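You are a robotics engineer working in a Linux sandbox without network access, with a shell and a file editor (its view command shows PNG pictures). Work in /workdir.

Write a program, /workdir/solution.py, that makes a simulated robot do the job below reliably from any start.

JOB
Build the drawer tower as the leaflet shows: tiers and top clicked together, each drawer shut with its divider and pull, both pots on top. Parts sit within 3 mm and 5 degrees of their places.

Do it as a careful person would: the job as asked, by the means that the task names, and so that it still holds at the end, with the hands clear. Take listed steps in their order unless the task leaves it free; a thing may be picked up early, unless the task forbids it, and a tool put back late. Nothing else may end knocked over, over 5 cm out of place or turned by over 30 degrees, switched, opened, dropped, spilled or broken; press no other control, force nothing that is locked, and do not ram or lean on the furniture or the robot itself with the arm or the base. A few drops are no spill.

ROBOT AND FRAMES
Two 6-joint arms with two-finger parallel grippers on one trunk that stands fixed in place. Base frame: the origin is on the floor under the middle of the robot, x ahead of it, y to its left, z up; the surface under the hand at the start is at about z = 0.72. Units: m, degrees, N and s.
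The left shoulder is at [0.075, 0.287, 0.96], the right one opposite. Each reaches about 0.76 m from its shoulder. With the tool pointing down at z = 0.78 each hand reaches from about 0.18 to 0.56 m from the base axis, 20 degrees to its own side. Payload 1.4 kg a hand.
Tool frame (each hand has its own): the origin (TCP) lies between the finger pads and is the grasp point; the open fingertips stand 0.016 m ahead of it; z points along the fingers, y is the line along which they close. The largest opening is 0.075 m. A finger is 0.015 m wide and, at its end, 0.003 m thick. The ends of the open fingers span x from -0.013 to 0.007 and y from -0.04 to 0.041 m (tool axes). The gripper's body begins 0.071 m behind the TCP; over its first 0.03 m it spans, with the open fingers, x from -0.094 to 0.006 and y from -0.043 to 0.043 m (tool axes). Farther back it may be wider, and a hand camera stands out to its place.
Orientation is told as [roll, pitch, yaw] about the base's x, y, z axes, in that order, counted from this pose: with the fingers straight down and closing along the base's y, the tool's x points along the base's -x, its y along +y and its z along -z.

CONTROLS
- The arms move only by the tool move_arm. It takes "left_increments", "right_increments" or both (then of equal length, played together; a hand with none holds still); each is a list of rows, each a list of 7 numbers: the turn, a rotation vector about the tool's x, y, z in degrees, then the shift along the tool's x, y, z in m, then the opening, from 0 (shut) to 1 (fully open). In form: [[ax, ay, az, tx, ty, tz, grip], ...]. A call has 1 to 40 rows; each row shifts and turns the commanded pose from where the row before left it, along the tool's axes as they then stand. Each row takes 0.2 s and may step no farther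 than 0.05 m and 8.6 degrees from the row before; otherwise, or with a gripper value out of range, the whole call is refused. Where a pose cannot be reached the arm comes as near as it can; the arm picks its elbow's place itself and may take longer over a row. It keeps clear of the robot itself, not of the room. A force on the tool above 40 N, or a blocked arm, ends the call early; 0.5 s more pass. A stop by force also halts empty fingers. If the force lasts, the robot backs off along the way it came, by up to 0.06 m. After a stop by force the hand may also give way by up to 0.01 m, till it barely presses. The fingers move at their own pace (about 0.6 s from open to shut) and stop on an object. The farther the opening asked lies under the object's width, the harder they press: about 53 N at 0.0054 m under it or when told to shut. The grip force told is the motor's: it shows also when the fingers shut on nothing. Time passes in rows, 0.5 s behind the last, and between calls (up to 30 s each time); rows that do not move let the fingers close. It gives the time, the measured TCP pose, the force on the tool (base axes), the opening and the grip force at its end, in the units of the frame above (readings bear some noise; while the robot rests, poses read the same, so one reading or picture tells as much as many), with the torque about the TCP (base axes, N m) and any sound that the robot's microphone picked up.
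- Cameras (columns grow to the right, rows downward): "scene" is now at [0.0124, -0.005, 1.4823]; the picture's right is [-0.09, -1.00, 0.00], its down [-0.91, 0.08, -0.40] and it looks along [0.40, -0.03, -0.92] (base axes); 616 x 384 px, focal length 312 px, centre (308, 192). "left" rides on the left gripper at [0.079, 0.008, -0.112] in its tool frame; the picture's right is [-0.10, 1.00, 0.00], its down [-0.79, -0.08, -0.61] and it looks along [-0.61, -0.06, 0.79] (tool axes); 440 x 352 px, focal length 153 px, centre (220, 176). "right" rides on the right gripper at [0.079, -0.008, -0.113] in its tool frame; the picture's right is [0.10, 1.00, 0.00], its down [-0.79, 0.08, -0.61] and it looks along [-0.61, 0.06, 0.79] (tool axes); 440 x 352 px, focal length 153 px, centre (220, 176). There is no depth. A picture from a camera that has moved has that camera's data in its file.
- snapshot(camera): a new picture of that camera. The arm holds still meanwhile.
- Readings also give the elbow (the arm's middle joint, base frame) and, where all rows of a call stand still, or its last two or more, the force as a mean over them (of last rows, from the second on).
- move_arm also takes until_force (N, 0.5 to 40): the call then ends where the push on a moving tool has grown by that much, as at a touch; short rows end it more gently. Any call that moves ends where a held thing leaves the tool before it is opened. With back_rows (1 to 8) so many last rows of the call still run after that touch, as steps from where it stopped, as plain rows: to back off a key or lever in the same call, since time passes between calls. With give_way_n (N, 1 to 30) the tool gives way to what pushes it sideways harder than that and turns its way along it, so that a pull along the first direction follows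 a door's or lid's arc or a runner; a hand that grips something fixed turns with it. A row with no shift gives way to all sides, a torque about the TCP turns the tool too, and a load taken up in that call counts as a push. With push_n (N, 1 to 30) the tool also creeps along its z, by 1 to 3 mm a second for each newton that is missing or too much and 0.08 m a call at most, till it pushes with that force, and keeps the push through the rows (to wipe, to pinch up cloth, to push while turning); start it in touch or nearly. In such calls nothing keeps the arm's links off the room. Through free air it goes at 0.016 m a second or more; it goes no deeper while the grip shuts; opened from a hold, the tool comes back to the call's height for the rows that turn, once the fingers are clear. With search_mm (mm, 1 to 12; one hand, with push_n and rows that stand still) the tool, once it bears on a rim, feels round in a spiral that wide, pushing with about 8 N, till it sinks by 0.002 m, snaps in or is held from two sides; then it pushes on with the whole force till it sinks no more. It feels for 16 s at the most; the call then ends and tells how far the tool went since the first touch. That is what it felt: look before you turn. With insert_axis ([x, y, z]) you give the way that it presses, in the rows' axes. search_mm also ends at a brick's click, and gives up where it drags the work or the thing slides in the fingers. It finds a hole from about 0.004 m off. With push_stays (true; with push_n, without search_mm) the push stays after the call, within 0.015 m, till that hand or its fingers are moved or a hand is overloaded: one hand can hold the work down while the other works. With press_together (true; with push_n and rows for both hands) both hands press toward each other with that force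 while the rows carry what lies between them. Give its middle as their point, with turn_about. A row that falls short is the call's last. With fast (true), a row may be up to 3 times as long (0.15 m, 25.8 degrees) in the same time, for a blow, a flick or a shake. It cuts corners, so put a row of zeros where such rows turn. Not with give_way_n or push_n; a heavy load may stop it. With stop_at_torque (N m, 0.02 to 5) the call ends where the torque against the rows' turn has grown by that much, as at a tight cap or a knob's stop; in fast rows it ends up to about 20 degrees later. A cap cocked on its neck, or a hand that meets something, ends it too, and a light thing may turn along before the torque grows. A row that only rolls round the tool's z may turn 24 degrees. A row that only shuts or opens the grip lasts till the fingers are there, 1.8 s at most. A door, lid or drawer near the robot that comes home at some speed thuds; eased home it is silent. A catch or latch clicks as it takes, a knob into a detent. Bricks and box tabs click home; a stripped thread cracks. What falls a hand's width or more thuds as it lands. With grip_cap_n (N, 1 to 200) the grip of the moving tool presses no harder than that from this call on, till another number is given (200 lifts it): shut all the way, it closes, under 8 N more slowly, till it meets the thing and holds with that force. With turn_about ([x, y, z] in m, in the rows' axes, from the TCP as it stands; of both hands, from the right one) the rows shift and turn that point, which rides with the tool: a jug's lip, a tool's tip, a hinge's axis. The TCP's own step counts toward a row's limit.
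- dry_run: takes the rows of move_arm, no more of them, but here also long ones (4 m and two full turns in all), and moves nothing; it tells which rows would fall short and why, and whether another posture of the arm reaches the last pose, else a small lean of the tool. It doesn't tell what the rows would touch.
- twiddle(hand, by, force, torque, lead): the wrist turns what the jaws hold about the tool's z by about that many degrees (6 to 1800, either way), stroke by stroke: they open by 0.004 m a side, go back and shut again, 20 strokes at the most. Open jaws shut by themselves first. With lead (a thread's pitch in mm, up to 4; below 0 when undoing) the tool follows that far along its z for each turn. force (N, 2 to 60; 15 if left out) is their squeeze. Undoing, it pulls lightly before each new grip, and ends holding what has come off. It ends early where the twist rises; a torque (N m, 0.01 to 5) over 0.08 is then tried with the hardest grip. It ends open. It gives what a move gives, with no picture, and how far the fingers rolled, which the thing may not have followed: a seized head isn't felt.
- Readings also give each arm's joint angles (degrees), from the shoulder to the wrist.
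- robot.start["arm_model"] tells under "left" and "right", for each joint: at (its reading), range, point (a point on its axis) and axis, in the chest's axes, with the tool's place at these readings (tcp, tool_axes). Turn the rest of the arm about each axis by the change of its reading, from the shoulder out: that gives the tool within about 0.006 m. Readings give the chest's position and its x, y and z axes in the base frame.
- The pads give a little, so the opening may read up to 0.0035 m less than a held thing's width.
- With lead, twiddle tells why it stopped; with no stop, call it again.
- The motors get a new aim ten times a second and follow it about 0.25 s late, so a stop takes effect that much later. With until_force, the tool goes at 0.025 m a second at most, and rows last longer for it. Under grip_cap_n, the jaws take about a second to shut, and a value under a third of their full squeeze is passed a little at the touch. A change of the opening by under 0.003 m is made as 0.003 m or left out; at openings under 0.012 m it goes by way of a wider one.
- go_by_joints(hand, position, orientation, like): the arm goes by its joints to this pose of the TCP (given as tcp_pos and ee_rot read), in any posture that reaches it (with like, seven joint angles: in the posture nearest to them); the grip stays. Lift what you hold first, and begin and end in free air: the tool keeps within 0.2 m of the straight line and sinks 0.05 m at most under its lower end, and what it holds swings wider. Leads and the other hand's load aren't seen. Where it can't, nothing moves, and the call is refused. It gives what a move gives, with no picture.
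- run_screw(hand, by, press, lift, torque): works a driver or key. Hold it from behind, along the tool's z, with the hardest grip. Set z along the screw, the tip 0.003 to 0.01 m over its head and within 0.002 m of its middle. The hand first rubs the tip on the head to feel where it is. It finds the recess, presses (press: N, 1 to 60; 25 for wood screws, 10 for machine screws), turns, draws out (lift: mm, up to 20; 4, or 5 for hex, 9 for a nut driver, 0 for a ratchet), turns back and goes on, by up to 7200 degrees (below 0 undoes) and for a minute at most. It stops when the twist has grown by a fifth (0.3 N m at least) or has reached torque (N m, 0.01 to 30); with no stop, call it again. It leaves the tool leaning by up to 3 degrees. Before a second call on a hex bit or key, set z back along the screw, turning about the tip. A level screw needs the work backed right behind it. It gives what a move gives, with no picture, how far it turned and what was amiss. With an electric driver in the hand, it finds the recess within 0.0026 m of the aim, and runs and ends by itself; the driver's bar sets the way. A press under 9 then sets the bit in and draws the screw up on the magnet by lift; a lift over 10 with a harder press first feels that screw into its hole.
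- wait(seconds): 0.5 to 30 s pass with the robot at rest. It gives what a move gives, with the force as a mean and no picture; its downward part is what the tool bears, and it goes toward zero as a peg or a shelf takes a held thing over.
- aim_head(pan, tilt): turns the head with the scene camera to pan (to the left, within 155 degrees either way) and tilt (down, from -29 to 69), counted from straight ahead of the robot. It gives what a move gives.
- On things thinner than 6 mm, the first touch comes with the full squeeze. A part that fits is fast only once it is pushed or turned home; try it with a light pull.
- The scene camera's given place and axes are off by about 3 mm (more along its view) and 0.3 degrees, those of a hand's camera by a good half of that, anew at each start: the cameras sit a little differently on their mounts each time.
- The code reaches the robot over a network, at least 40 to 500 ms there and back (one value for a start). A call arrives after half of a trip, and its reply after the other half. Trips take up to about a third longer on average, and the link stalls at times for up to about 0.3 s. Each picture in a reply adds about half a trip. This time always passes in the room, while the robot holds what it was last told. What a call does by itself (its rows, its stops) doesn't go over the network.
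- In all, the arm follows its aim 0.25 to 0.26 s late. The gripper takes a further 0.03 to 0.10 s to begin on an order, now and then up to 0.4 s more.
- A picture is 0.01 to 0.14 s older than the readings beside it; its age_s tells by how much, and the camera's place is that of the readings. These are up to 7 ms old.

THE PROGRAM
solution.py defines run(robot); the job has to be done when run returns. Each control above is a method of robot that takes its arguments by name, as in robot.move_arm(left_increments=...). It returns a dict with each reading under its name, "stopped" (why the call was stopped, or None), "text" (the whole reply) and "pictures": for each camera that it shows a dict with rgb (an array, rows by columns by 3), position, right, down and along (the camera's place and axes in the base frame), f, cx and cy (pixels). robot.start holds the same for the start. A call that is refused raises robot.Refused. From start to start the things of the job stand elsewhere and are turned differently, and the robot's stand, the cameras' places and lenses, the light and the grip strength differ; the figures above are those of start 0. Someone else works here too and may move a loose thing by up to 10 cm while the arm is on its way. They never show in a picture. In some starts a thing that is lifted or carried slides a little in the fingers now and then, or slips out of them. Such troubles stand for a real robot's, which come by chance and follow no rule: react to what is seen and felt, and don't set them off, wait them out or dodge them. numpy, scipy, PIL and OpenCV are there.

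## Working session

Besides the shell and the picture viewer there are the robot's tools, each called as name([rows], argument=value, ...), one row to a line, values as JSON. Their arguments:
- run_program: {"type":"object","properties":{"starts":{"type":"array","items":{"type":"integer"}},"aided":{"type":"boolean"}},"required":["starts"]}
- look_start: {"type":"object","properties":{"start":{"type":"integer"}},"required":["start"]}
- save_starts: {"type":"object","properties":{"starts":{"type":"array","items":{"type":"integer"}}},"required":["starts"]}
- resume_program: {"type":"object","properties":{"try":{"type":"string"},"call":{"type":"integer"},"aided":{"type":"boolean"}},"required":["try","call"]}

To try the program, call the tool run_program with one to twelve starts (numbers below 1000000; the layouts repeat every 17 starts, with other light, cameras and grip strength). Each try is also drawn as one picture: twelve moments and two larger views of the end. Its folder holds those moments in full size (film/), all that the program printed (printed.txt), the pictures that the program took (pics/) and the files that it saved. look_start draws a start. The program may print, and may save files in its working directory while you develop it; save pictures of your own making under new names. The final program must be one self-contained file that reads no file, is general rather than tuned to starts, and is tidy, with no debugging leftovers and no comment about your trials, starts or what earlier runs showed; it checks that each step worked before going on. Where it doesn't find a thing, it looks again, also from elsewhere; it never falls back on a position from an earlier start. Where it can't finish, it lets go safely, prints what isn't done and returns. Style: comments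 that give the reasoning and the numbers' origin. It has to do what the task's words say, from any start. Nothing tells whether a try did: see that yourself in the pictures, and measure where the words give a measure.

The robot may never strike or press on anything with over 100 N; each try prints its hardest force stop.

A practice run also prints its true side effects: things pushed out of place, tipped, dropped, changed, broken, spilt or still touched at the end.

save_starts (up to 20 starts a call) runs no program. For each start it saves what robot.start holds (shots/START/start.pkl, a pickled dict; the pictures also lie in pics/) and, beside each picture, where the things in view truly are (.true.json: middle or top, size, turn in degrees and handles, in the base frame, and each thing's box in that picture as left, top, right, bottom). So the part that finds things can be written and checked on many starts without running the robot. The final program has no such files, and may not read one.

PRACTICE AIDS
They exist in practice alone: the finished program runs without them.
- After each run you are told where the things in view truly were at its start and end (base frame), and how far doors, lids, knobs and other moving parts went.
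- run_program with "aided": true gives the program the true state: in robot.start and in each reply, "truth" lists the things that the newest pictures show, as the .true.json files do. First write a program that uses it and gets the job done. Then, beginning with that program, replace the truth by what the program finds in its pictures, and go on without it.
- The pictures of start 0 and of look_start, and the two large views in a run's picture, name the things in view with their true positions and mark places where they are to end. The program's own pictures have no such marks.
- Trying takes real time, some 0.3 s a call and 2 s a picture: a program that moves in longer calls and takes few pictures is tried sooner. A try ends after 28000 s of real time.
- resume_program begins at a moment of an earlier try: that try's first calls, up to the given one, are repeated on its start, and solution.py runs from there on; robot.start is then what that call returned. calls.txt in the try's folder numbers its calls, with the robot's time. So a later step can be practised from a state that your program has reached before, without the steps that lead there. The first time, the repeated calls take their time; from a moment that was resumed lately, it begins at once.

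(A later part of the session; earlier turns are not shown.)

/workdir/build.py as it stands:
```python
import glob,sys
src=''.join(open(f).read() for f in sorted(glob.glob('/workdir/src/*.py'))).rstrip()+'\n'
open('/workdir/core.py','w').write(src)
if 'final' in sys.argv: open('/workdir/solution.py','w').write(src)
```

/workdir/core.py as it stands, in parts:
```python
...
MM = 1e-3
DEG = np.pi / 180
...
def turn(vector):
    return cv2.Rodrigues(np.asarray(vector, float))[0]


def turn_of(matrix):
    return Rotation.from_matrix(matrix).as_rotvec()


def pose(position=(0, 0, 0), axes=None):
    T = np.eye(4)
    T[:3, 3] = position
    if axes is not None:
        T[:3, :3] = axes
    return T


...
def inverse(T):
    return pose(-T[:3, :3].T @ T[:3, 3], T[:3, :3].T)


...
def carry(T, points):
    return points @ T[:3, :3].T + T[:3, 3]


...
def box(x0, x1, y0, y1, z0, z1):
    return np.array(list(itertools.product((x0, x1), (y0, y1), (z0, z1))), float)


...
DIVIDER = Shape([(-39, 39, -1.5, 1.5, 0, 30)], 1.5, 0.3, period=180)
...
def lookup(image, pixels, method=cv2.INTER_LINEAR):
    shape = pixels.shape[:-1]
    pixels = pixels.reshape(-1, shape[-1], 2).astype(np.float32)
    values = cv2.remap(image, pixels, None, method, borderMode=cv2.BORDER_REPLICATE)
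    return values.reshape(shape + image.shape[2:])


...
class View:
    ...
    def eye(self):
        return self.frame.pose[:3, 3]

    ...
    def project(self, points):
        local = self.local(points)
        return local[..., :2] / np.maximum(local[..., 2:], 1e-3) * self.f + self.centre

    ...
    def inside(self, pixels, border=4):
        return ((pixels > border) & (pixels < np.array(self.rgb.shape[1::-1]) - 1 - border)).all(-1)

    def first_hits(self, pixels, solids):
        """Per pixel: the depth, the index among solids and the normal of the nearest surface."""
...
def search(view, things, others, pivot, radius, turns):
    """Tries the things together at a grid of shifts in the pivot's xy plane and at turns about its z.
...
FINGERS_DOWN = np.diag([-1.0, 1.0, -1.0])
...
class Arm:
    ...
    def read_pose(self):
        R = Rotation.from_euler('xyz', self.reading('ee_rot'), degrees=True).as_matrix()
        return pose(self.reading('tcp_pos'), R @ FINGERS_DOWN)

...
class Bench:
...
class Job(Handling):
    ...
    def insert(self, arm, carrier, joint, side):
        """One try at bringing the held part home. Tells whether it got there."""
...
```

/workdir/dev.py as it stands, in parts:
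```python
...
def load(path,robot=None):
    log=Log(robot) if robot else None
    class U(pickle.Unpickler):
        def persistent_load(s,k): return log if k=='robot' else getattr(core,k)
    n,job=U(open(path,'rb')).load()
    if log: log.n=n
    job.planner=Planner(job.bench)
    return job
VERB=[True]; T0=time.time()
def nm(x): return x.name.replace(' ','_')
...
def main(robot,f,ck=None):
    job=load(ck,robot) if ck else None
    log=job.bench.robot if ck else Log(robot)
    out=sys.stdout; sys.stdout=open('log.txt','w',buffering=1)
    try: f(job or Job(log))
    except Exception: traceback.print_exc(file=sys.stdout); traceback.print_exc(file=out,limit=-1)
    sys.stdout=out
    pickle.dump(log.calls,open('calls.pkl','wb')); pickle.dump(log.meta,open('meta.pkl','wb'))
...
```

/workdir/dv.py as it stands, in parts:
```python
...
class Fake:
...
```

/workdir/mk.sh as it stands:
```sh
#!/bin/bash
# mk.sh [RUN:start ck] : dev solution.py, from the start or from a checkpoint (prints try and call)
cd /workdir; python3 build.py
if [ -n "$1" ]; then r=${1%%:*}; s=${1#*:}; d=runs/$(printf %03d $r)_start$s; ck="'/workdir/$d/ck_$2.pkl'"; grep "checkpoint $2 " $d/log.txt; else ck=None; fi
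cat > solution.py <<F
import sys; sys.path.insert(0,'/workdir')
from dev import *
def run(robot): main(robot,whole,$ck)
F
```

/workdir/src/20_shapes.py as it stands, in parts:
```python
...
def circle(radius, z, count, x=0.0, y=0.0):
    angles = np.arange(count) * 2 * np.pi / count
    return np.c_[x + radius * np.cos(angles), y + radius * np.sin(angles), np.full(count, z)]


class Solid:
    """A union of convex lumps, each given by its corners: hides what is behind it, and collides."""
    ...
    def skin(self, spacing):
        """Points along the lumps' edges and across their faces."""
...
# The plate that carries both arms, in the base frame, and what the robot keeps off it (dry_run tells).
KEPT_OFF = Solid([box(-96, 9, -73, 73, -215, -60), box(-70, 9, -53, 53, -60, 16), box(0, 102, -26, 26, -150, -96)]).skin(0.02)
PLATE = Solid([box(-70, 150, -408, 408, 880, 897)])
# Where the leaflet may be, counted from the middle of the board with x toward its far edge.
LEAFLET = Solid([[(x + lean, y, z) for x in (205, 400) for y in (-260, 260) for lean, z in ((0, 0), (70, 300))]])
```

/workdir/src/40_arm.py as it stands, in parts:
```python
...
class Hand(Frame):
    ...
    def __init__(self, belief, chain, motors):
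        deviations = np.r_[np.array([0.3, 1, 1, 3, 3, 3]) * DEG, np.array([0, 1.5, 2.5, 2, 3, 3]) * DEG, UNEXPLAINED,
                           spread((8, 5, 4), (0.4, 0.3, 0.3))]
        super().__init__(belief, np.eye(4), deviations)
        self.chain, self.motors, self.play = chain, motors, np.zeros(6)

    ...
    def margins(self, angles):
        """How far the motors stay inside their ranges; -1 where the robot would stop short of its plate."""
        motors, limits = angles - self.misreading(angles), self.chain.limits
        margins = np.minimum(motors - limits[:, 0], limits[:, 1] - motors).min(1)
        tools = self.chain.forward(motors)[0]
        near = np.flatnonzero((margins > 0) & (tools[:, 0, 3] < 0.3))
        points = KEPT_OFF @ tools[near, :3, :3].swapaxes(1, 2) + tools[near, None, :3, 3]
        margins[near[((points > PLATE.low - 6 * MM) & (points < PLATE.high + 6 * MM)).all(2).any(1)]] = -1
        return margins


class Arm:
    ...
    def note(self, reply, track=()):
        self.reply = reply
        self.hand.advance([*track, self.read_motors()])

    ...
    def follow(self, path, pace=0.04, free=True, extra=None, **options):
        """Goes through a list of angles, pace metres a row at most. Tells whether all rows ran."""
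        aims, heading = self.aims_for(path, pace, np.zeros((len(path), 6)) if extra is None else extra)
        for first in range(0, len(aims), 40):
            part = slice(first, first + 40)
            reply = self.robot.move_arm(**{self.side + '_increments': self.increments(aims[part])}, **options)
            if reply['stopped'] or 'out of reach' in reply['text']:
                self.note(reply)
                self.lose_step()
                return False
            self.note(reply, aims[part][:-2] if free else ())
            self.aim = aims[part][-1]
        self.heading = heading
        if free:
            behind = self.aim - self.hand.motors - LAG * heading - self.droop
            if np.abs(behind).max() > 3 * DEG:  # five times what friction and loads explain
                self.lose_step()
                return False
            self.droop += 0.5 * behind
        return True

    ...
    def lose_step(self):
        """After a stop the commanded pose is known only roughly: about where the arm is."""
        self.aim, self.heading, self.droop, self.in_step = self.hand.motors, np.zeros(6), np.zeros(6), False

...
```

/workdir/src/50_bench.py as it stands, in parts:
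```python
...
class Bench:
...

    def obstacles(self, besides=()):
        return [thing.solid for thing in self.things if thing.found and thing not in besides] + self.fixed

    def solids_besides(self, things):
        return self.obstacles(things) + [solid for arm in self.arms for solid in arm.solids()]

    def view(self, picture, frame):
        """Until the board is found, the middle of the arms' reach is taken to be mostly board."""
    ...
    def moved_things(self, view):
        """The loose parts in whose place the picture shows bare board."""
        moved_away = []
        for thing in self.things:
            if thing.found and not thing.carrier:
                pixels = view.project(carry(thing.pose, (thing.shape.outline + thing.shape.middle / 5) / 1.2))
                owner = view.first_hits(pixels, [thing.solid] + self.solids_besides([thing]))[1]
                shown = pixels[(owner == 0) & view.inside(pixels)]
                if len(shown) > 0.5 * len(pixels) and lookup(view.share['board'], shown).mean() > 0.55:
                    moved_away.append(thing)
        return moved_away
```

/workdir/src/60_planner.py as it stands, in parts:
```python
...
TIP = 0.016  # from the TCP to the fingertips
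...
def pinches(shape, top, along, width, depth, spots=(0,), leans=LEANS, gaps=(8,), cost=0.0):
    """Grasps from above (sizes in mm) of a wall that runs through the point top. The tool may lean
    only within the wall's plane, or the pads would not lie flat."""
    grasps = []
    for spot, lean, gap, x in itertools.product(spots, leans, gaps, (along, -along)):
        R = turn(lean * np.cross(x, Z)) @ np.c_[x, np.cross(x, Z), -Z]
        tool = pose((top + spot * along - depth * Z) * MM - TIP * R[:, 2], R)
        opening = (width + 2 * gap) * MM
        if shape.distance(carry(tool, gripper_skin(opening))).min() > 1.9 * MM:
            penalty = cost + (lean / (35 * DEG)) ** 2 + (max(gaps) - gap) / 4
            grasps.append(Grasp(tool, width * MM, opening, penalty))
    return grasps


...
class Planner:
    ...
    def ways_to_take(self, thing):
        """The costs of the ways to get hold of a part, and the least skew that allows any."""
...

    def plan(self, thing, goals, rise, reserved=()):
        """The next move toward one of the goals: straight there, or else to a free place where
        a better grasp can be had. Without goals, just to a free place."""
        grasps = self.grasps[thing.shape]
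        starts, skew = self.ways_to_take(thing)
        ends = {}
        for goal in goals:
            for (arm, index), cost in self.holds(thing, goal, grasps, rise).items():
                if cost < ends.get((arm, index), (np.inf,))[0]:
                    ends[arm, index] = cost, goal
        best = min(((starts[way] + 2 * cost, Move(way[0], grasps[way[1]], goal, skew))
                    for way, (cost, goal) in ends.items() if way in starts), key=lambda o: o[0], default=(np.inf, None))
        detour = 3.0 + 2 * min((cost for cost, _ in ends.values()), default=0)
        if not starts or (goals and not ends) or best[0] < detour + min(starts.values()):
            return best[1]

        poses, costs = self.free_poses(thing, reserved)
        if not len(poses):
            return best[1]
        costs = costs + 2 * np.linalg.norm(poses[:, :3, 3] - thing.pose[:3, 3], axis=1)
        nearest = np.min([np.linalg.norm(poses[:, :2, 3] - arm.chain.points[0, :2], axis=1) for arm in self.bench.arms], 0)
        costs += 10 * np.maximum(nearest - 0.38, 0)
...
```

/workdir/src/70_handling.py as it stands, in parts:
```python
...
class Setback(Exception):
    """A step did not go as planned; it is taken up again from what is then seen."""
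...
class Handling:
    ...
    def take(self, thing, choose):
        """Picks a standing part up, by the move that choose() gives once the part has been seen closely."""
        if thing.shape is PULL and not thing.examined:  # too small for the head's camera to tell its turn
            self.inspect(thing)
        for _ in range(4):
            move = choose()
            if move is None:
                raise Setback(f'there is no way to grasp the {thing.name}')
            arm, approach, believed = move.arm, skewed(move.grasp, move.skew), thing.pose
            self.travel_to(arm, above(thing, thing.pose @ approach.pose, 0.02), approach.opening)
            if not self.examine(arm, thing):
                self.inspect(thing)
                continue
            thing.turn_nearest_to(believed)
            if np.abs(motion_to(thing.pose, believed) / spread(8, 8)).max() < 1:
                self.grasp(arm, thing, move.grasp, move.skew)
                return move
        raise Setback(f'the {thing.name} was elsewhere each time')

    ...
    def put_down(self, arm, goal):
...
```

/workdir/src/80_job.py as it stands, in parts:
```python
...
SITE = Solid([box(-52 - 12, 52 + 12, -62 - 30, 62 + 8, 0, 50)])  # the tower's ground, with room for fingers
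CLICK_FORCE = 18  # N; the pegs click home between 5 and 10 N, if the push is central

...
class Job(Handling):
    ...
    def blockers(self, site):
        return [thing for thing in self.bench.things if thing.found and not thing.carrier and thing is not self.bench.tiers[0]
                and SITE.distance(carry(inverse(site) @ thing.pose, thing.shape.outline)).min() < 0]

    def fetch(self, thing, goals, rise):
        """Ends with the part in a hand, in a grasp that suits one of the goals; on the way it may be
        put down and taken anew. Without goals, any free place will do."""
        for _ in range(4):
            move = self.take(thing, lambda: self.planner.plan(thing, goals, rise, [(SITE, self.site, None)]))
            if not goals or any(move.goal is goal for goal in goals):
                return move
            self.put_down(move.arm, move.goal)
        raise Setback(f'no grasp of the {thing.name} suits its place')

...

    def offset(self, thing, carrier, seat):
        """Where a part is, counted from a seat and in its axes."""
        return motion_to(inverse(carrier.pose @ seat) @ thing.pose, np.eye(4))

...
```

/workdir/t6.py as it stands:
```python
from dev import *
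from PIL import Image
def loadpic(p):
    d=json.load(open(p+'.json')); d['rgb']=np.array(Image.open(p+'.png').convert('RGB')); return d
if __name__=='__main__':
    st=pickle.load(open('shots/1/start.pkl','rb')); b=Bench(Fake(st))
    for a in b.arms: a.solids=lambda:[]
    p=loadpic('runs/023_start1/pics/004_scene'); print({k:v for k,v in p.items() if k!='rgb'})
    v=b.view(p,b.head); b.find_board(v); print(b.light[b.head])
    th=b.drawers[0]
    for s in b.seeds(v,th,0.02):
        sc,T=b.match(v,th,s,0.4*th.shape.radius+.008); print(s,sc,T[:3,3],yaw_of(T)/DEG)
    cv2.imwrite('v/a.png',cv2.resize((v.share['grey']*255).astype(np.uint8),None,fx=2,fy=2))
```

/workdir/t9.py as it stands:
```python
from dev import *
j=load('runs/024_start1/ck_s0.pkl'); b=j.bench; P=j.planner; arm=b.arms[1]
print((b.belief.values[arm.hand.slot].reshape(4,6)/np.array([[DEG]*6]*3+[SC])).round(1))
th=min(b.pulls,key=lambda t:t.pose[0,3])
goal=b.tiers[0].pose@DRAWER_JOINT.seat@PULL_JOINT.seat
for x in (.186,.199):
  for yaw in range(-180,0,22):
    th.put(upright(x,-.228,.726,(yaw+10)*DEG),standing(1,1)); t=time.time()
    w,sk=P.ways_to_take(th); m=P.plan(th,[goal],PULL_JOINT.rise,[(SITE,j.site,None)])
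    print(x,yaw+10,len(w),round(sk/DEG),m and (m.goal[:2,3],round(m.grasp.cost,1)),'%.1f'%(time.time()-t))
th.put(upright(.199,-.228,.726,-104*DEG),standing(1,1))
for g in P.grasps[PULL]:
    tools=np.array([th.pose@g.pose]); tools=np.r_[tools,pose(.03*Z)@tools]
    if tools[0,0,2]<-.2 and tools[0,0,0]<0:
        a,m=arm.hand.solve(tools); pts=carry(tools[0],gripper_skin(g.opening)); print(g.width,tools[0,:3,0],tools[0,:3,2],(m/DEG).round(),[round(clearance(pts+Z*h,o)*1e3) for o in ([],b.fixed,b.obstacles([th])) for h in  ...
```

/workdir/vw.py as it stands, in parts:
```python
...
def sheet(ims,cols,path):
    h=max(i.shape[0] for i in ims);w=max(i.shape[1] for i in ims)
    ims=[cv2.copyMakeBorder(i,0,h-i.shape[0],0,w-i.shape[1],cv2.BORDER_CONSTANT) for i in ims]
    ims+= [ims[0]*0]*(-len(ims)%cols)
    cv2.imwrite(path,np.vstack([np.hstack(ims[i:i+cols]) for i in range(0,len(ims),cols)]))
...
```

```bash
cd /workdir && cat > t10.py <<'E'
from dev import *
import re
D=[(float(a),int(b),int(c),float(d)) for a,b,c,d in re.findall(r'([\d.]+) (\d+) (-?\d+) x ([\d.]+) clear \S+ True',open('runs/025_start1/log.txt').read())]
B={'body':(-96, 9, -73, 73, -215, -60),'fing':(-70, 9, -53, 53, -60, 16),'cam':(0, 102, -26, 26, -150, -96)}
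S={k:Solid([box(*b)]).skin(.004) for k,b in B.items()}
for z,lean,yaw,x in D:
    if yaw<0: continue
    T=pose((x+.0025,-.22,z),turn(lean*DEG*Y)@turn(yaw*DEG*Z)@FINGERS_DOWN); out=[]
    for k,s in S.items():
        p=carry(T,s); m=(p[:,2]>.88)&(p[:,2]<.897); out.append('%s %4.0f'%(k,(p[m,0].min()-.15)*1e3) if m.any() else ' '*(len(k)+5))
    print(z,'%2d %3d'%(lean,yaw),x,*out)
E
python3 t10.py
```

```text
0.745  0   0 0.25 body   94           cam    1
0.745  0  30 0.24 body   48           cam   -9
0.745  0  60 0.215 body   -0           cam   -6
0.745  0  90 0.22 body   -0           cam   47
0.745  0 120 0.26 body    1           cam   90
0.745 25   0 0.14 body   46           cam  -57
0.745 25  30 0.175 body   43           cam  -21
0.745 25  60 0.19 body   32           cam   25
0.745 25  90 0.195 body   30           cam   82
0.745 25 120 0.225 body   19           cam  117
0.8  0   0 0.165 body    9           cam  -84
0.8  0  30 0.195 body    3           cam  -54
0.8  0  60 0.215 body   -0           cam   -6
0.8  0  90 0.22 body   -0           cam   47
0.8  0 120 0.26 body    1           cam   90
0.8 25   0 0.17 body   51           cam   42
0.8 25  30 0.19 body   31           cam   62
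0.8 25  60 0.2 body   16           cam   72
0.8 25  90 0.2 body   12           cam   73
0.8 25 120 0.21 body   -2 fing   11 cam   83
0.86  0   0 0.165           fing    9         
0.86  0  30 0.2           fing   18         
0.86  0  60 0.2           fing    2         
0.86  0  90 0.2           fing   -0         
0.86  0 120 0.205           fing  -23         
0.86 25   0 0.17 body   86 fing   22         
0.86 25  30 0.19 body  105 fing   14         
0.86 25  60 0.19 body  106 fing   -4         
0.86 25  90 0.14 body   55 fing  -57         
0.86 25 120 0.19 body  106 fing  -36         
```

```bash
cd /workdir && cat > solution.py <<'E'
import sys; sys.path.insert(0,'/workdir')
from dev import *
import re
def f(j):
    b=j.bench; arm=b.arms[1]; r=b.robot; D=[]
    def lim(z,lean,yaw,g=.5,y=-.22):
        R=turn(lean*DEG*Y)@turn(yaw*DEG*Z)@FINGERS_DOWN
        T0=arm.read_pose(); Ts=[pose((.28-.004*k,y,z),R) for k in range(40)]
        steps=[inverse(a)@c for a,c in zip([T0]+Ts,Ts)]
        t=r.dry_run(right_increments=[np.r_[np.degrees(turn_of(T[:3,:3])),T[:3,3],g].tolist() for T in steps])['text']
        m=re.search(r'rows? (\d+)',t); x=Ts[int(m.group(1))-1][0,3] if m else .12
        D.append((z,lean,yaw,g,y,x,t)); return '%3.0f%s'%(x*1e3,' ' if 'body' in t else '?')
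    for lean in (0,15,30,40):
        for z in (.742,.77,.80,.83,.87,.91):
            print(lean,z,*[lim(z,lean,yaw) for yaw in (0,15,30,45,65,90)])
    for g in (0,1): print('g',g,*[lim(.77,30,yaw,g) for yaw in (0,15,30,45,65,90)])
    for y in (-.1,-.3,-.38): print('y',y,*[lim(.77,30,yaw,y=y) for yaw in (0,15,30,45,65,90)])
    print(D[20][-1][-300:])
    pickle.dump(D,open('D.pkl','wb'))
def run(robot): main(robot,f)
E
```

```text
(no output)
```

resume_program(try="024_start1", call=2)

```text
start 1: the program ran to its end; ended at 5 s after 0 calls; force stops 0; side effects: none; picture: runs/028_start1/film.png
truly, at the start (base frame, m): drawer tier middle [0.428, -0.024, 0.751], turned -89.0 degrees; drawer pull middle [0.296, -0.273, 0.736], turned 97.0 degrees; small drawer middle [0.311, 0.165, 0.743], turned 35.0 degrees; drawer divider middle [0.491, -0.323, 0.741], turned -89.0 degrees; drawer pull middle [0.199, -0.228, 0.736], turned -104.0 degrees; small drawer middle [0.255, -0.084, 0.743], turned -85.0 degrees; drawer divider middle [0.439, -0.324, 0.741], turned -89.0 degrees; drawer divider middle [0.387, -0.325, 0.741], turned -89.0 degrees; drawer pull middle [0.308, -0.373, 0.736], turned 168.0 degrees; small drawer middle [0.226, 0.316, 0.743], turned 169.0 degrees; pen cup middle [0.286, -0.184, 0.756], turned -69.0 degrees; clip pot middle [0.31, 0.048, 0.743], turned 12.0 degrees; drawer tier middle [0.466, 0.338, 0.751], turned 29.0 degrees; drawer tier middle [0.492, 0.112, 0.751], turned 84.0 degrees; top tray middle [0.486, -0.184, 0.736], turned 37.0 degrees; work board middle [0.358, -0.026, 0.727], turned -89.0 degrees
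truly, at the end (base frame, m): drawer tier middle [0.428, -0.024, 0.751], turned -89.0 degrees; drawer pull middle [0.296, -0.273, 0.736], turned 97.0 degrees; small drawer middle [0.311, 0.165, 0.743], turned 35.0 degrees; drawer divider middle [0.491, -0.323, 0.741], turned -89.0 degrees; drawer pull middle [0.199, -0.228, 0.736], turned -104.0 degrees; small drawer middle [0.255, -0.084, 0.743], turned -85.0 degrees; drawer divider middle [0.439, -0.324, 0.741], turned -89.0 degrees; drawer divider middle [0.387, -0.325, 0.741], turned -89.0 degrees; drawer pull middle [0.308, -0.373, 0.736], turned 168.0 degrees; small drawer middle [0.226, 0.316, 0.743], turned 169.0 degrees; pen cup middle [0.286, -0.184, 0.756], turned -69.0 degrees; clip pot middle [0.31, 0.048, 0.743], turned 12.0 degrees; drawer tier middle [0.466, 0.338, 0.751], turned 29.0 degrees; drawer tier middle [0.492, 0.112, 0.751], turned 84.0 degrees; top tray middle [0.486, -0.184, 0.736], turned 37.0 degrees
Traceback (most recent call last):
  File "/workdir/core.py", line 761, in __init__
    self.mount = inverse(self.read_pose()) @ camera_pose(robot.start['pictures'][side])
                                                         ~~~~~~~~~~~~~~~~~~~~~~~^^^^^^
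KeyError: 'left'
```

```bash
cd /workdir && cat runs/028*/log.txt
```

```text
Traceback (most recent call last):
  File "/workdir/dev.py", line 75, in main
    try: f(job or Job(log))
                  ~~~^^^^^
  File "/workdir/core.py", line 1363, in __init__
    self.bench = Bench(robot)
                 ~~~~~^^^^^^^
  File "/workdir/core.py", line 895, in __init__
    self.arms = [Arm(robot, self.belief, side) for side in ('left', 'right')]
                 ~~~^^^^^^^^^^^^^^^^^^^^^^^^^^
  File "/workdir/core.py", line 761, in __init__
    self.mount = inverse(self.read_pose()) @ camera_pose(robot.start['pictures'][side])
                                                         ~~~~~~~~~~~~~~~~~~~~~~~^^^^^^
KeyError: 'left'
```

```bash
cd /workdir && sed -i "s#main(robot,f)#main(robot,f,'/workdir/runs/024_start1/ck_stock.pkl')#" solution.py
```

```text
(no output)
```

resume_program(try="024_start1", call=18)

```text
start 1: the program ran to its end; ended at 96 s after 174 calls; force stops 0; side effects: none; picture: runs/029_start1/film.png
truly, at the start (base frame, m): drawer tier middle [0.428, -0.024, 0.751], turned -89.0 degrees; drawer pull middle [0.296, -0.273, 0.736], turned 97.0 degrees; small drawer middle [0.311, 0.165, 0.743], turned 35.0 degrees; drawer divider middle [0.491, -0.323, 0.741], turned -89.0 degrees; drawer pull middle [0.199, -0.228, 0.736], turned -104.0 degrees; small drawer middle [0.255, -0.084, 0.743], turned -85.0 degrees; drawer divider middle [0.439, -0.324, 0.741], turned -89.0 degrees; drawer divider middle [0.387, -0.325, 0.741], turned -89.0 degrees; drawer pull middle [0.308, -0.373, 0.736], turned 168.0 degrees; small drawer middle [0.226, 0.316, 0.743], turned 169.0 degrees; pen cup middle [0.286, -0.184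, 0.756], turned -69.0 degrees; clip pot middle [0.31, 0.048, 0.743], turned 12.0 degrees; drawer tier middle [0.466, 0.338, 0.751], turned 29.0 degrees; drawer tier middle [0.492, 0.112, 0.751], turned 84.0 degrees; top tray middle [0.486, -0.184, 0.736], turned 37.0 degrees; work board middle [0.358, -0.026, 0.727], turned -89.0 degrees
truly, at the end (base frame, m): drawer tier middle [0.428, -0.024, 0.751], turned -89.0 degrees; drawer pull middle [0.296, -0.273, 0.736], turned 97.0 degrees; small drawer middle [0.311, 0.165, 0.743], turned 35.0 degrees; drawer divider middle [0.491, -0.323, 0.741], turned -89.0 degrees; drawer pull middle [0.199, -0.228, 0.736], turned -104.0 degrees; small drawer middle [0.255, -0.084, 0.743], turned -85.0 degrees; drawer divider middle [0.439, -0.324, 0.741], turned -89.0 degrees; drawer divider middle [0.387, -0.325, 0.741], turned -89.0 degrees; drawer pull middle [0.308, -0.373, 0.736], turned 168.0 degrees; small drawer middle [0.226, 0.316, 0.743], turned 169.0 degrees; pen cup middle [0.286, -0.184, 0.756], turned -69.0 degrees; clip pot middle [0.31, 0.048, 0.743], turned 12.0 degrees; drawer tier middle [0.466, 0.338, 0.751], turned 29.0 degrees; drawer tier middle [0.492, 0.112, 0.751], turned 84.0 degrees; top tray middle [0.486, -0.184, 0.736], turned 37.0 degrees; work board middle [0.358, -0.026, 0.727], turned -89.0 degrees
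```

```bash
cd /workdir && cat runs/029*/log.txt
```

```text
0 0.742 256  252  244  224  216  220 
0 0.77 188  188  196  208  216  220 
0 0.8 164  192  196  208  216  220 
0 0.83 180  204  204  200  208  212 
0 0.87 164  200  200  192  200  200 
0 0.91 128  164  180  172  144  124 
15 0.742 156  164  180  188  200  204 
15 0.77 160  168  180  192  200  208 
15 0.8 168  176  184  192  200  204 
15 0.83 168  176  188  192  200  200 
15 0.87 172  176  180  156  136  144 
15 0.91 120? 120? 136  136  120? 120?
30 0.742 136  152  168  176  184  188 
30 0.77 152  164  176  184  192  196 
30 0.8 168  180  188  192  200  204 
30 0.83 172  180  188  192  200  204 
30 0.87 172  172  156  144  140  140 
30 0.91 120? 120? 120? 120? 120? 120?
40 0.742 124  144  160  172  180  180 
40 0.77 148  164  172  184  192  192 
40 0.8 172  184  188  196  200  200 
40 0.83 176  184  188  196  200  200 
40 0.87 172  172  160  156  148  140 
40 0.91 280? 280? 280? 280? 280? 280?
g 0 152  164  176  184  192  196 
g 1 152  164  176  184  192  196 
y -0.1 152  164  176  184  192  196 
y -0.3 152  164  176  184  192  196 
y -0.38 152  164  176  184  192  196 
right hand would fall short: row 20, 21, 22, 23, 24, 25, 26, 27, 28, 29, 30, 31, 32, 33, 34, 35, 36, 37, 38, 39, 40 (row 20: the arm would meet the robot's body; short by 0.006 m and 0.0 degrees; no clear posture reaches the last pose from here)
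```

```bash
cd /workdir && cat > t10.py <<'E'
from dev import *
import re
from scipy.optimize import minimize
D=[(float(a),int(b),int(c),float(d)+.0025) for a,b,c,d in re.findall(r'([\d.]+) (\d+) (-?\d+) x ([\d.]+) clear \S+ True',open('runs/025_start1/log.txt').read()) if int(c)>90]
D+=[(z,l,yw,x+.002) for z,l,yw,g,y,x,t in pickle.load(open(glob.glob('runs/029*/D.pkl')[0],'rb')) if g==.5 and y==-.22 and 'body' in t and z<.86]
E_=[(a,b) for a in range(8) for b in range(a) if bin(a^b).count('1')==1]
def limit(p):
    z0,w,bx,bz,cx,cw,cz0,cz1,fw=p
    C=[box(-96,bx,-w,w,-215,bz),box(0,cx,-cw,cw,cz0,cz1),box(-40,9,-fw,fw,-60,16)]
    S=np.vstack([np.linspace(c[a],c[b],40) for c in C for a,b in E_])*MM; out=[]
    for z,l,yw,x in D:
        q=carry(pose((0,0,z),turn(l*DEG*Y)@turn(yw*DEG*Z)@FINGERS_DOWN),S); m=(q[:,2]>z0*MM)&(q[:,2]<.897)
        out.append(.15-q[m,0].min() if m.any() else .1)
    return np.array(out)
obs=np.array([d[3] for d in D])
f=lambda p:np.abs(limit(p)-obs).mean()*1e3
best=min((minimize(f,[z0,72,9,bz,102,26,-150,-105,50],method='Nelder-Mead',options=dict(maxfev=700,adaptive=True)) for z0,bz in ((830,-65),(850,-60),(810,-70))),key=lambda r:r.fun)
print(best.x.round(),best.fun); r=(limit(best.x)-obs)*1e3; print(r[:6].round()); print(r[6:].reshape(-1,6).round())
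E
python3 t10.py
```

```text
[ 783.   73.    9.  -59.   85.   24. -151. -147.   53.] 4.866099815677197
[-2. -2. -2.  4.  9. 24.]
[[-23. -16. -11.   0.   2.   1.]
 [-31. -12.  -4.  -2.   2.   1.]
 [ -7. -16.  -4.  -2.   2.   1.]
 [-23. -28. -12.   6.  10.   9.]
 [ -0.  -4.  -4.   1.  -0.  -1.]
 [ -6.  -0.  -0.  -2.  -0.  -5.]
 [ -7.  -2.   1.   3.   2.  -0.]
 [ -7.  -2.  -3.   3.   2.   4.]
 [ -1.  -2.  -5.  -1.  -0.  -2.]
 [ -2.   2.   4.   7.   8.   5.]
 [ -4.  -5.  -2.   2.   1.  -2.]
 [ -8.  -5.  -2.   2.   1.  -2.]
 [  1.  -1.  -2.  -1.   1.   3.]
 [ -0.   1.   9.   8.   6.   7.]
 [ -7.  -8.  -3.  -4.  -2.  -1.]
 [-11.  -8.  -3.  -4.  -2.  -1.]]
```

```bash
cd /workdir && python3 - <<'E'
p='src/20_shapes.py'; s=open(p).read()
a=s.index("KEPT_OFF = "); b=s.index("# Where the leaflet")
s=s[:a]+'''KEPT_OFF = Solid([box(-96, 10, -73, 73, -215, -59), box(-40, 9, -53, 53, -59, 16), box(0, 38, -25, 25, -150, -125),
                  box(0, 95, -25, 25, -156, -147)]).skin(0.015)
PLATE = Solid([box(-70, 150, -408, 408, 785, 897)])
'''+s[b:]
open(p,'w').write(s)
p='src/40_arm.py'; s=open(p).read()
s=s.replace("((points > PLATE.low - 6 * MM) & (points < PLATE.high + 6 * MM))","((points > PLATE.low - self.caution) & (points < PLATE.high + self.caution))")
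s=s.replace("self.chain, self.motors, self.play = chain, motors, np.zeros(6)","self.chain, self.motors, self.play, self.caution = chain, motors, np.zeros(6), 3 * MM")
s=s.replace('''                self.note(reply)
                self.lose_step()
''','''                self.hand.caution += 3 * MM * ("robot's body" in reply['text'])
                self.note(reply)
                self.lose_step()
''')
open(p,'w').write(s)
p='src/60_planner.py'; s=open(p).read()
s=s.replace("tool = pose((top + spot * along - depth * Z) * MM - TIP * R[:, 2], R)","tool = pose((top + spot * along - (depth - 6 * np.sin(abs(lean))) * Z) * MM - TIP * R[:, 2], R)")
open(p,'w').write(s)
s=open('dev.py').read()
s=s.replace("    job.planner=Planner(job.bench)\n","    job.planner=Planner(job.bench)\n    for a in job.bench.arms: a.hand.__dict__.setdefault('caution',.003)\n")
open('dev.py','w').write(s)
E
python3 build.py; python3 t9.py; python3 - <<'E'
import sys; sys.path.insert(0,'/workdir')
from dev import *
from t6 import loadpic
st=pickle.load(open('shots/1/start.pkl','rb')); b=Bench(Fake(st)); M=pickle.load(open('runs/024_start1/meta.pkl','rb'))
ims=[]
for m in M:
    if m['n'] in (89,39):
        im=cv2.imread('runs/024_start1/raw/%04d.png'%m['n']); im=np.clip(im*2.5,0,255).astype(np.uint8)
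        for z,c in ((.897,(0,255,0)),(.85,(0,255,255)),(.785,(0,0,255))):
            P=np.array([(.15,y,z) for y in np.arange(-.4,.4,.004)]); L=carry(inverse(m['cam']),P); L=L[L[:,2]>.01]
            for u in L[:,:2]/L[:,2:]*m['f']+m['centre']: cv2.circle(im,tuple(int(v) for v in np.clip(u,-999,999)),0,c)
        ims.append(im)
sheet(ims,2,'v/a.png')
E
```

```text
[[ 0.   0.8 -0.1  6.7 -0.1  0.9]
 [ 0.   0.2 -0.3  1.4  3.7  0.2]
 [-0.   0.  -0.  -0.   0.  -0. ]
 [26.5 -3.2 -3.3 -0.  -0.2  0. ]]
0.186 -170 0 0 None 0.9
0.186 -148 0 0 None 0.9
0.186 -126 0 0 None 0.9
0.186 -104 0 0 None 0.8
0.186 -82 0 0 None 0.9
0.186 -60 0 0 None 0.9
0.186 -38 0 0 None 0.9
0.186 -16 0 0 None 0.8
0.186 6 0 0 None 0.9
0.199 -170 0 0 None 1.1
0.199 -148 0 0 None 1.1
0.199 -126 0 0 None 1.0
0.199 -104 0 0 None 0.9
0.199 -82 0 0 None 1.0
0.199 -60 0 0 None 1.1
0.199 -38 0 0 None 1.1
0.199 -16 0 0 None 0.9
0.199 6 0 0 None 1.0
0.03 [-0.937  0.234  0.259] [-0.251  0.063 -0.966] [-57.  30.] [3, 30, -15, -3, -15, -3]
0.03 [-0.937  0.234  0.259] [-0.251  0.063 -0.966] [-57.  30.] [3, 30, -15, -3, -15, -3]
0.03 [-0.84  0.21  0.5 ] [-0.485  0.121 -0.866] [43. 43.] [3, 30, 3, 21, -3, 1]
0.03 [-0.84  0.21  0.5 ] [-0.485  0.121 -0.866] [43. 43.] [3, 30, 3, 21, -1, 3]
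0.03 [-0.721  0.18   0.669] [-0.649  0.162 -0.743] [45. 40.] [-6, 24, -6, 24, -6, -1]
0.03 [-0.721  0.18   0.669] [-0.649  0.162 -0.743] [45. 40.] [-6, 24, -6, 24, -6, 1]
```

View /workdir/v/a.png

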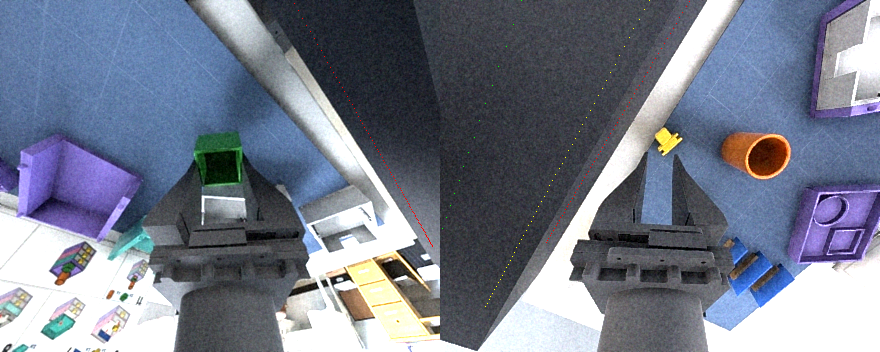

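```bash
cd /workdir && python3 - <<'E'
import sys; sys.path.insert(0,'/workdir')
from dev import *
M=pickle.load(open('runs/024_start1/meta.pkl','rb'))
ims=[]
for m in M:
    if m['n'] in (89,39,26,31,44,20):
        im=cv2.imread('runs/024_start1/raw/%04d.png'%m['n']).astype(np.float32)
        # resample onto (angle about y) for rays; profile median over y
        C=m['cam'][:3,3]; ang=np.arange(-80,30,.25); prof=[]
        for a in ang:
            d=np.array([np.sin(a*DEG),0,-np.cos(a*DEG)]); P=C+.15*d+np.outer(np.linspace(-.08,.08,41),Y); L=carry(inverse(m['cam']),P); L=L[L[:,2]>.01]
            u=L[:,:2]/L[:,2:]*m['f']+m['centre']; u=u[(u[:,0]>1)&(u[:,0]<438)&(u[:,1]>1)&(u[:,1]<350)]
            prof.append(np.median(lookup(im,u).sum(1)) if len(u)>5 else np.nan)
        p=np.log(np.array(prof)); g=np.abs(p[4:]-p[:-4]); k=[i for i in range(3,len(g)-3) if g[i]>.13 and g[i]==np.nanmax(g[i-3:i+4])]
        print(m['n'],C,[(ang[i+2],round(np.exp(p[i])),round(np.exp(p[i+4]))) for i in k][:4])
E
```

```text
20 [ 0.325 -0.145  0.903] [(np.float64(-68.0), 49, 57), (np.float64(-56.25), 60, 76), (np.float64(-52.25), 77, 96), (np.float64(-46.75), 74, 53)]
26 [ 0.171 -0.495  0.892] [(np.float64(-12.0), 74, 136), (np.float64(-7.25), 147, 325), (np.float64(10.0), 289, 374)]
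31 [ 0.172 -0.497  0.908] [(np.float64(-13.75), 53, 74), (np.float64(-11.75), 90, 165), (np.float64(-7.25), 156, 366), (np.float64(7.75), 277, 383)]
39 [0.191 0.018 0.899] [(np.float64(-32.75), 38, 46), (np.float64(-15.5), 48, 191), (np.float64(-12.25), 157, 225), (np.float64(-5.75), 194, 142)]
44 [0.193 0.019 0.913] [(np.float64(-29.5), 75, 41), (np.float64(-20.5), 45, 51), (np.float64(-14.5), 51, 170), (np.float64(-12.25), 157, 260)]
89 [ 0.181 -0.224  0.932] [(np.float64(-14.5), 82, 102), (np.float64(-8.0), 107, 319), (np.float64(-0.25), 246, 184), (np.float64(1.25), 167, 130)]
```

```bash
cd /workdir && cat > t10.py <<'E'
from dev import *
import re
from scipy.optimize import minimize
D=[(float(a),int(b),int(c),float(d)+.0025) for a,b,c,d in re.findall(r'([\d.]+) (\d+) (-?\d+) x ([\d.]+) clear \S+ True',open('runs/025_start1/log.txt').read()) if int(c)>90]
D+=[(z,l,yw,x+.002) for z,l,yw,g,y,x,t in pickle.load(open(glob.glob('runs/029*/D.pkl')[0],'rb')) if g==.5 and y==-.22 and 'body' in t and z<.88]
E_=[(a,b) for a in range(8) for b in range(a) if bin(a^b).count('1')==1]
def limit(p):
    z1,w,bx,bz,cx,cw,cz,fw,fx,back=p
    C=[box(back,bx,-w,w,-215,bz),box(0,cx,-cw,cw,-150,cz),box(-40,fx,-fw,fw,-60,16)]
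    S=np.vstack([np.linspace(c[a],c[b],40) for c in C for a,b in E_])*MM; out=[]
    for z,l,yw,x in D:
        q=carry(pose((0,0,z),turn(l*DEG*Y)@turn(yw*DEG*Z)@FINGERS_DOWN),S); m=(q[:,2]>.78)&(q[:,2]<z1*MM)
        out.append(.16-q[m,0].min() if m.any() else .1)
    return np.array(out)
obs=np.array([d[3] for d in D])
f=lambda p:np.abs(limit(p)-obs).mean()*1e3
best=min((minimize(f,[z1,62,9,-60,95,22,-98,45,9,-90],method='Nelder-Mead',options=dict(maxfev=900,adaptive=True)) for z1 in (848,856,865)),key=lambda r:r.fun)
print(best.x.round(),best.fun); r=(limit(best.x)-obs)*1e3; print(r[:6].round()); print(r[6:].reshape(-1,6).round().astype(int).tolist())
E
python3 t10.py
```

```text
[ 854.   62.   10.  -54.   91.   23. -111.   39.    9.  -94.] 5.8192954601481475
[-2.  1. -2.  3.  7. -7.]
[[-7, 0, 5, 15, 2, 0], [-20, -5, 1, 1, 2, 0], [4, -9, 1, 1, 2, 0], [-13, -27, -19, -8, -11, -15], [3, -23, -15, 0, -3, -3], [0, 4, 2, 5, 2, 0], [4, 7, 3, 1, 2, -4], [3, 4, 4, 3, 0, -4], [3, 4, 0, 3, 0, 0], [-11, -15, -19, 4, 25, 17], [9, 5, -1, -1, -1, -3], [10, 9, 7, 7, 5, 1], [6, 2, 2, 4, 0, -4], [2, 2, 2, 4, 0, -4], [-9, -10, 6, 18, 22, 22], [13, 6, 2, -1, -3, -3], [12, 10, 12, 9, 7, 7], [3, -1, 1, -2, -1, -1], [-1, -1, 1, -2, -1, -1], [-9, -8, 4, 8, 15, 23]]
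```

```bash
cd /workdir && python3 - <<'E'
p='src/20_shapes.py'; s=open(p).read()
a=s.index("KEPT_OFF = "); b=s.index("# Where the leaflet")
s=s[:a]+'''PLATE = Solid([box(-70, 160, -415, 415, 782, 850)])
KEPT_OFF = Solid([box(-95, 9, -62, 62, -130, -54), box(-40, 9, -48, 48, -54, 16), box(0, 92, -23, 23, -150, -108)]).skin(0.02)
'''+s[b:]
open(p,'w').write(s)
E
python3 build.py; python3 t9.py
```

```text
[[ 0.   0.8 -0.1  6.7 -0.1  0.9]
 [ 0.   0.2 -0.3  1.4  3.7  0.2]
 [-0.   0.  -0.  -0.   0.  -0. ]
 [26.5 -3.2 -3.3 -0.  -0.2  0. ]]
0.186 -170 0 0 None 0.9
0.186 -148 0 0 None 0.8
0.186 -126 0 0 None 0.8
0.186 -104 1 0 (array([ 0.359, -0.227]), np.float64(0.7)) 1.2
0.186 -82 0 0 None 0.9
0.186 -60 0 0 None 0.8
0.186 -38 0 0 None 0.7
0.186 -16 0 0 None 0.8
0.186 6 0 0 None 0.8
0.199 -170 0 0 None 1.0
0.199 -148 0 0 None 1.0
0.199 -126 2 0 (array([ 0.359, -0.227]), np.float64(0.2)) 1.2
0.199 -104 0 0 None 0.9
0.199 -82 0 0 None 1.0
0.199 -60 0 0 None 0.9
0.199 -38 0 0 None 1.0
0.199 -16 2 0 (array([0.349, 0.148]), np.float64(0.2)) 1.2
0.199 6 0 0 None 0.9
0.03 [-0.937  0.234  0.259] [-0.251  0.063 -0.966] [29. 30.] [3, 30, 3, 30, -3, 7]
0.03 [-0.937  0.234  0.259] [-0.251  0.063 -0.966] [29. 30.] [3, 30, 3, 30, -1, 7]
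0.03 [-0.84  0.21  0.5 ] [-0.485  0.121 -0.866] [43. 43.] [3, 30, 3, 30, -3, 1]
0.03 [-0.84  0.21  0.5 ] [-0.485  0.121 -0.866] [43. 43.] [3, 30, 3, 30, -1, 3]
0.03 [-0.721  0.18   0.669] [-0.649  0.162 -0.743] [45. 40.] [-6, 24, -6, 24, -6, -1]
0.03 [-0.721  0.18   0.669] [-0.649  0.162 -0.743] [45. 40.] [-6, 24, -6, 24, -6, 1]
```

```bash
cd /workdir && python3 - <<'E'
p='src/60_planner.py'; s=open(p).read()
s=s.replace('''    def plan(self, thing, goals, rise, reserved=()):''','''    def in_the_way(self, thing):
        """A loose neighbour without which the part could be taken, or None."""
        def distance(other):
            return np.linalg.norm((other.pose - thing.pose)[:3, 3]) - other.shape.radius

        for other in sorted(self.bench.loose(), key=distance):
            if other is not thing and other.shape is not DIVIDER and distance(other) < 0.2 and self.ways_to_take(other)[0]:
                other.found = False
                ways, other.found = self.ways_to_take(thing)[0], True
                if ways:
                    return other
        return None

    def plan(self, thing, goals, rise, reserved=()):''')
s=s.replace("        if not starts or (goals and not ends) or best[0] < detour + min(starts.values()):","        if not starts or (goals and not ends) or thing.shape is DIVIDER or best[0] < detour + min(starts.values()):")
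open(p,'w').write(s)
p='src/50_bench.py'; s=open(p).read()
s=s.replace('''    def obstacles(self, besides=()):''','''    def loose(self):
        return [thing for thing in self.things if thing.found and not thing.carrier and not thing.built]

    def obstacles(self, besides=()):''')
s=s.replace('''        for thing in self.things:
            if thing.found and not thing.carrier:
                pixels = view.project(carry(thing.pose, (thing.shape.outline + thing.shape.middle / 5) / 1.2))
                owner = view.first_hits(pixels, [thing.solid] + self.solids_besides([thing]))[1]
                shown = pixels[(owner == 0) & view.inside(pixels)]
                if len(shown) > 0.5 * len(pixels) and lookup(view.share['board'], shown).mean() > 0.55:
                    moved_away.append(thing)
''','''        for thing in self.loose():
            pixels = view.project(carry(thing.pose, (thing.shape.outline + thing.shape.middle / 5) / 1.2))
            owner = view.first_hits(pixels, [thing.solid] + self.solids_besides([thing]))[1]
            shown = pixels[(owner == 0) & view.inside(pixels)]
            if len(shown) > 0.5 * len(pixels) and lookup(view.share['board'], shown).mean() > 0.55:
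                moved_away.append(thing)
''')
open(p,'w').write(s)
p='src/70_handling.py'; s=open(p).read()
s=s.replace('''            if move is None:
                raise Setback(f'there is no way to grasp the {thing.name}')
''','''            if move is None:
                return None
''')
s=s.replace('''by the move that choose() gives once the part has been seen closely."""''','''by the move that choose() gives (if any) once the part has been seen closely."""''')
open(p,'w').write(s)
p='src/80_job.py'; s=open(p).read()
a=s.index("    def fetch(self"); b=s.index("    def offset(self")
s=s[:a]+'''    def fetch(self, thing, goals, rise, reserved=()):
        """Ends with the part in a hand, in a grasp that suits one of the goals; on the way it may be
        put down and taken anew. Without goals, any free place will do."""
        for _ in range(5):
            move = self.take(thing, lambda: self.planner.plan(thing, goals, rise, [(SITE, self.site, None), *reserved]))
            if move is None:
                neighbour = None if reserved else self.planner.in_the_way(thing)
                if neighbour is None:
                    break
                self.clear_away(neighbour, [(ELBOW_ROOM, thing.pose, None)])
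            elif not goals or any(move.goal is goal for goal in goals):
                return move
            else:
                self.put_down(move.arm, move.goal)
        raise Setback(f'there is no way to grasp the {thing.name}')

    def clear_away(self, thing, reserved=()):
        move = self.fetch(thing, [], 0.04, reserved)
        self.put_down(move.arm, move.goal)

    def set_base(self):
        base = self.bench.tiers[0]
        for thing in self.blockers(self.site):
            self.clear_away(thing)
        move = self.fetch(base, [self.site], 0.04)
        self.put_down(move.arm, move.goal)
        base.built = True

'''+s[b:]
s=s.replace('''CLICK_FORCE =''','''ELBOW_ROOM = Solid([np.vstack([circle(130, 0, 12), circle(130, 50, 12)])])  # all that a leaning gripper sweeps
CLICK_FORCE =''')
s=s.replace('''        return [thing for thing in self.bench.things if thing.found and not thing.carrier and thing is not self.bench.tiers[0]''','''        return [thing for thing in self.bench.loose() if thing is not self.bench.tiers[0]''')
open(p,'w').write(s)
s=open('dev.py').read()
s=s.replace("    job.planner=Planner(job.bench)\n","    job.planner=Planner(job.bench); job.bench.fixed=[(PLATE,np.eye(4),None)]+job.bench.fixed[1:]\n")
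open('dev.py','w').write(s)
E
./mk.sh 24:1 s0; cat > ls.sh <<'E'
#!/bin/bash
# short log
/workdir/lg.sh $1 ${2:-2000} ${3:-150} | grep -v '^ look [0-9]* [0-9.]*s [^JL]*$' | sed -E 's/^( look [0-9]+) [^JL]*/\1 /; s/== checkpoint/==/'
E
chmod +x ls.sh
```

```text
== checkpoint s0 call 84 t=171 real 228
```

resume_program(try="024_start1", call=84, aided=true)

```text
start 1: the program ran to its end; ended at 720 s after 326 calls; force stops 0; side effects: none; picture: runs/030_start1/film.png
truly, at the start (base frame, m): drawer tier middle [0.428, -0.024, 0.751], turned -89.0 degrees; drawer pull middle [0.296, -0.273, 0.736], turned 97.0 degrees; small drawer middle [0.311, 0.165, 0.743], turned 35.0 degrees; drawer divider middle [0.491, -0.323, 0.741], turned -89.0 degrees; drawer pull middle [0.199, -0.228, 0.736], turned -104.0 degrees; small drawer middle [0.255, -0.084, 0.743], turned -85.0 degrees; drawer divider middle [0.439, -0.324, 0.741], turned -89.0 degrees; drawer divider middle [0.387, -0.325, 0.741], turned -89.0 degrees; drawer pull middle [0.308, -0.373, 0.736], turned 168.0 degrees; small drawer middle [0.226, 0.316, 0.743], turned 169.0 degrees; pen cup middle [0.286, -0.184, 0.756], turned -69.0 degrees; clip pot middle [0.31, 0.048, 0.743], turned 12.0 degrees; drawer tier middle [0.466, 0.338, 0.751], turned 29.0 degrees; drawer tier middle [0.492, 0.112, 0.751], turned 84.0 degrees; top tray middle [0.486, -0.184, 0.736], turned 37.0 degrees; work board middle [0.358, -0.026, 0.727], turned -89.0 degrees
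truly, at the end (base frame, m): drawer tier middle [0.343, -0.022, 0.751], turned -45.0 degrees; drawer pull middle [0.293, -0.07, 0.802], turned -46.0 degrees; small drawer middle [0.339, -0.027, 0.75], turned -45.0 degrees; drawer divider middle [0.348, -0.017, 0.84], turned 135.0 degrees; drawer pull middle [0.292, -0.073, 0.757], turned -45.0 degrees; small drawer middle [0.339, -0.026, 0.839], turned -45.0 degrees; drawer pull middle [0.293, -0.071, 0.846], turned -45.0 degrees; small drawer middle [0.34, -0.025, 0.795], turned -46.0 degrees; pen cup middle [0.349, 0.011, 0.899], turned -120.0 degrees; clip pot middle [0.337, -0.057, 0.886], turned -46.0 degrees; drawer tier middle [0.343, -0.022, 0.795], turned -45.0 degrees; drawer tier middle [0.343, -0.022, 0.839], turned -45.0 degrees; top tray middle [0.343, -0.023, 0.87], turned -45.0 degrees
```

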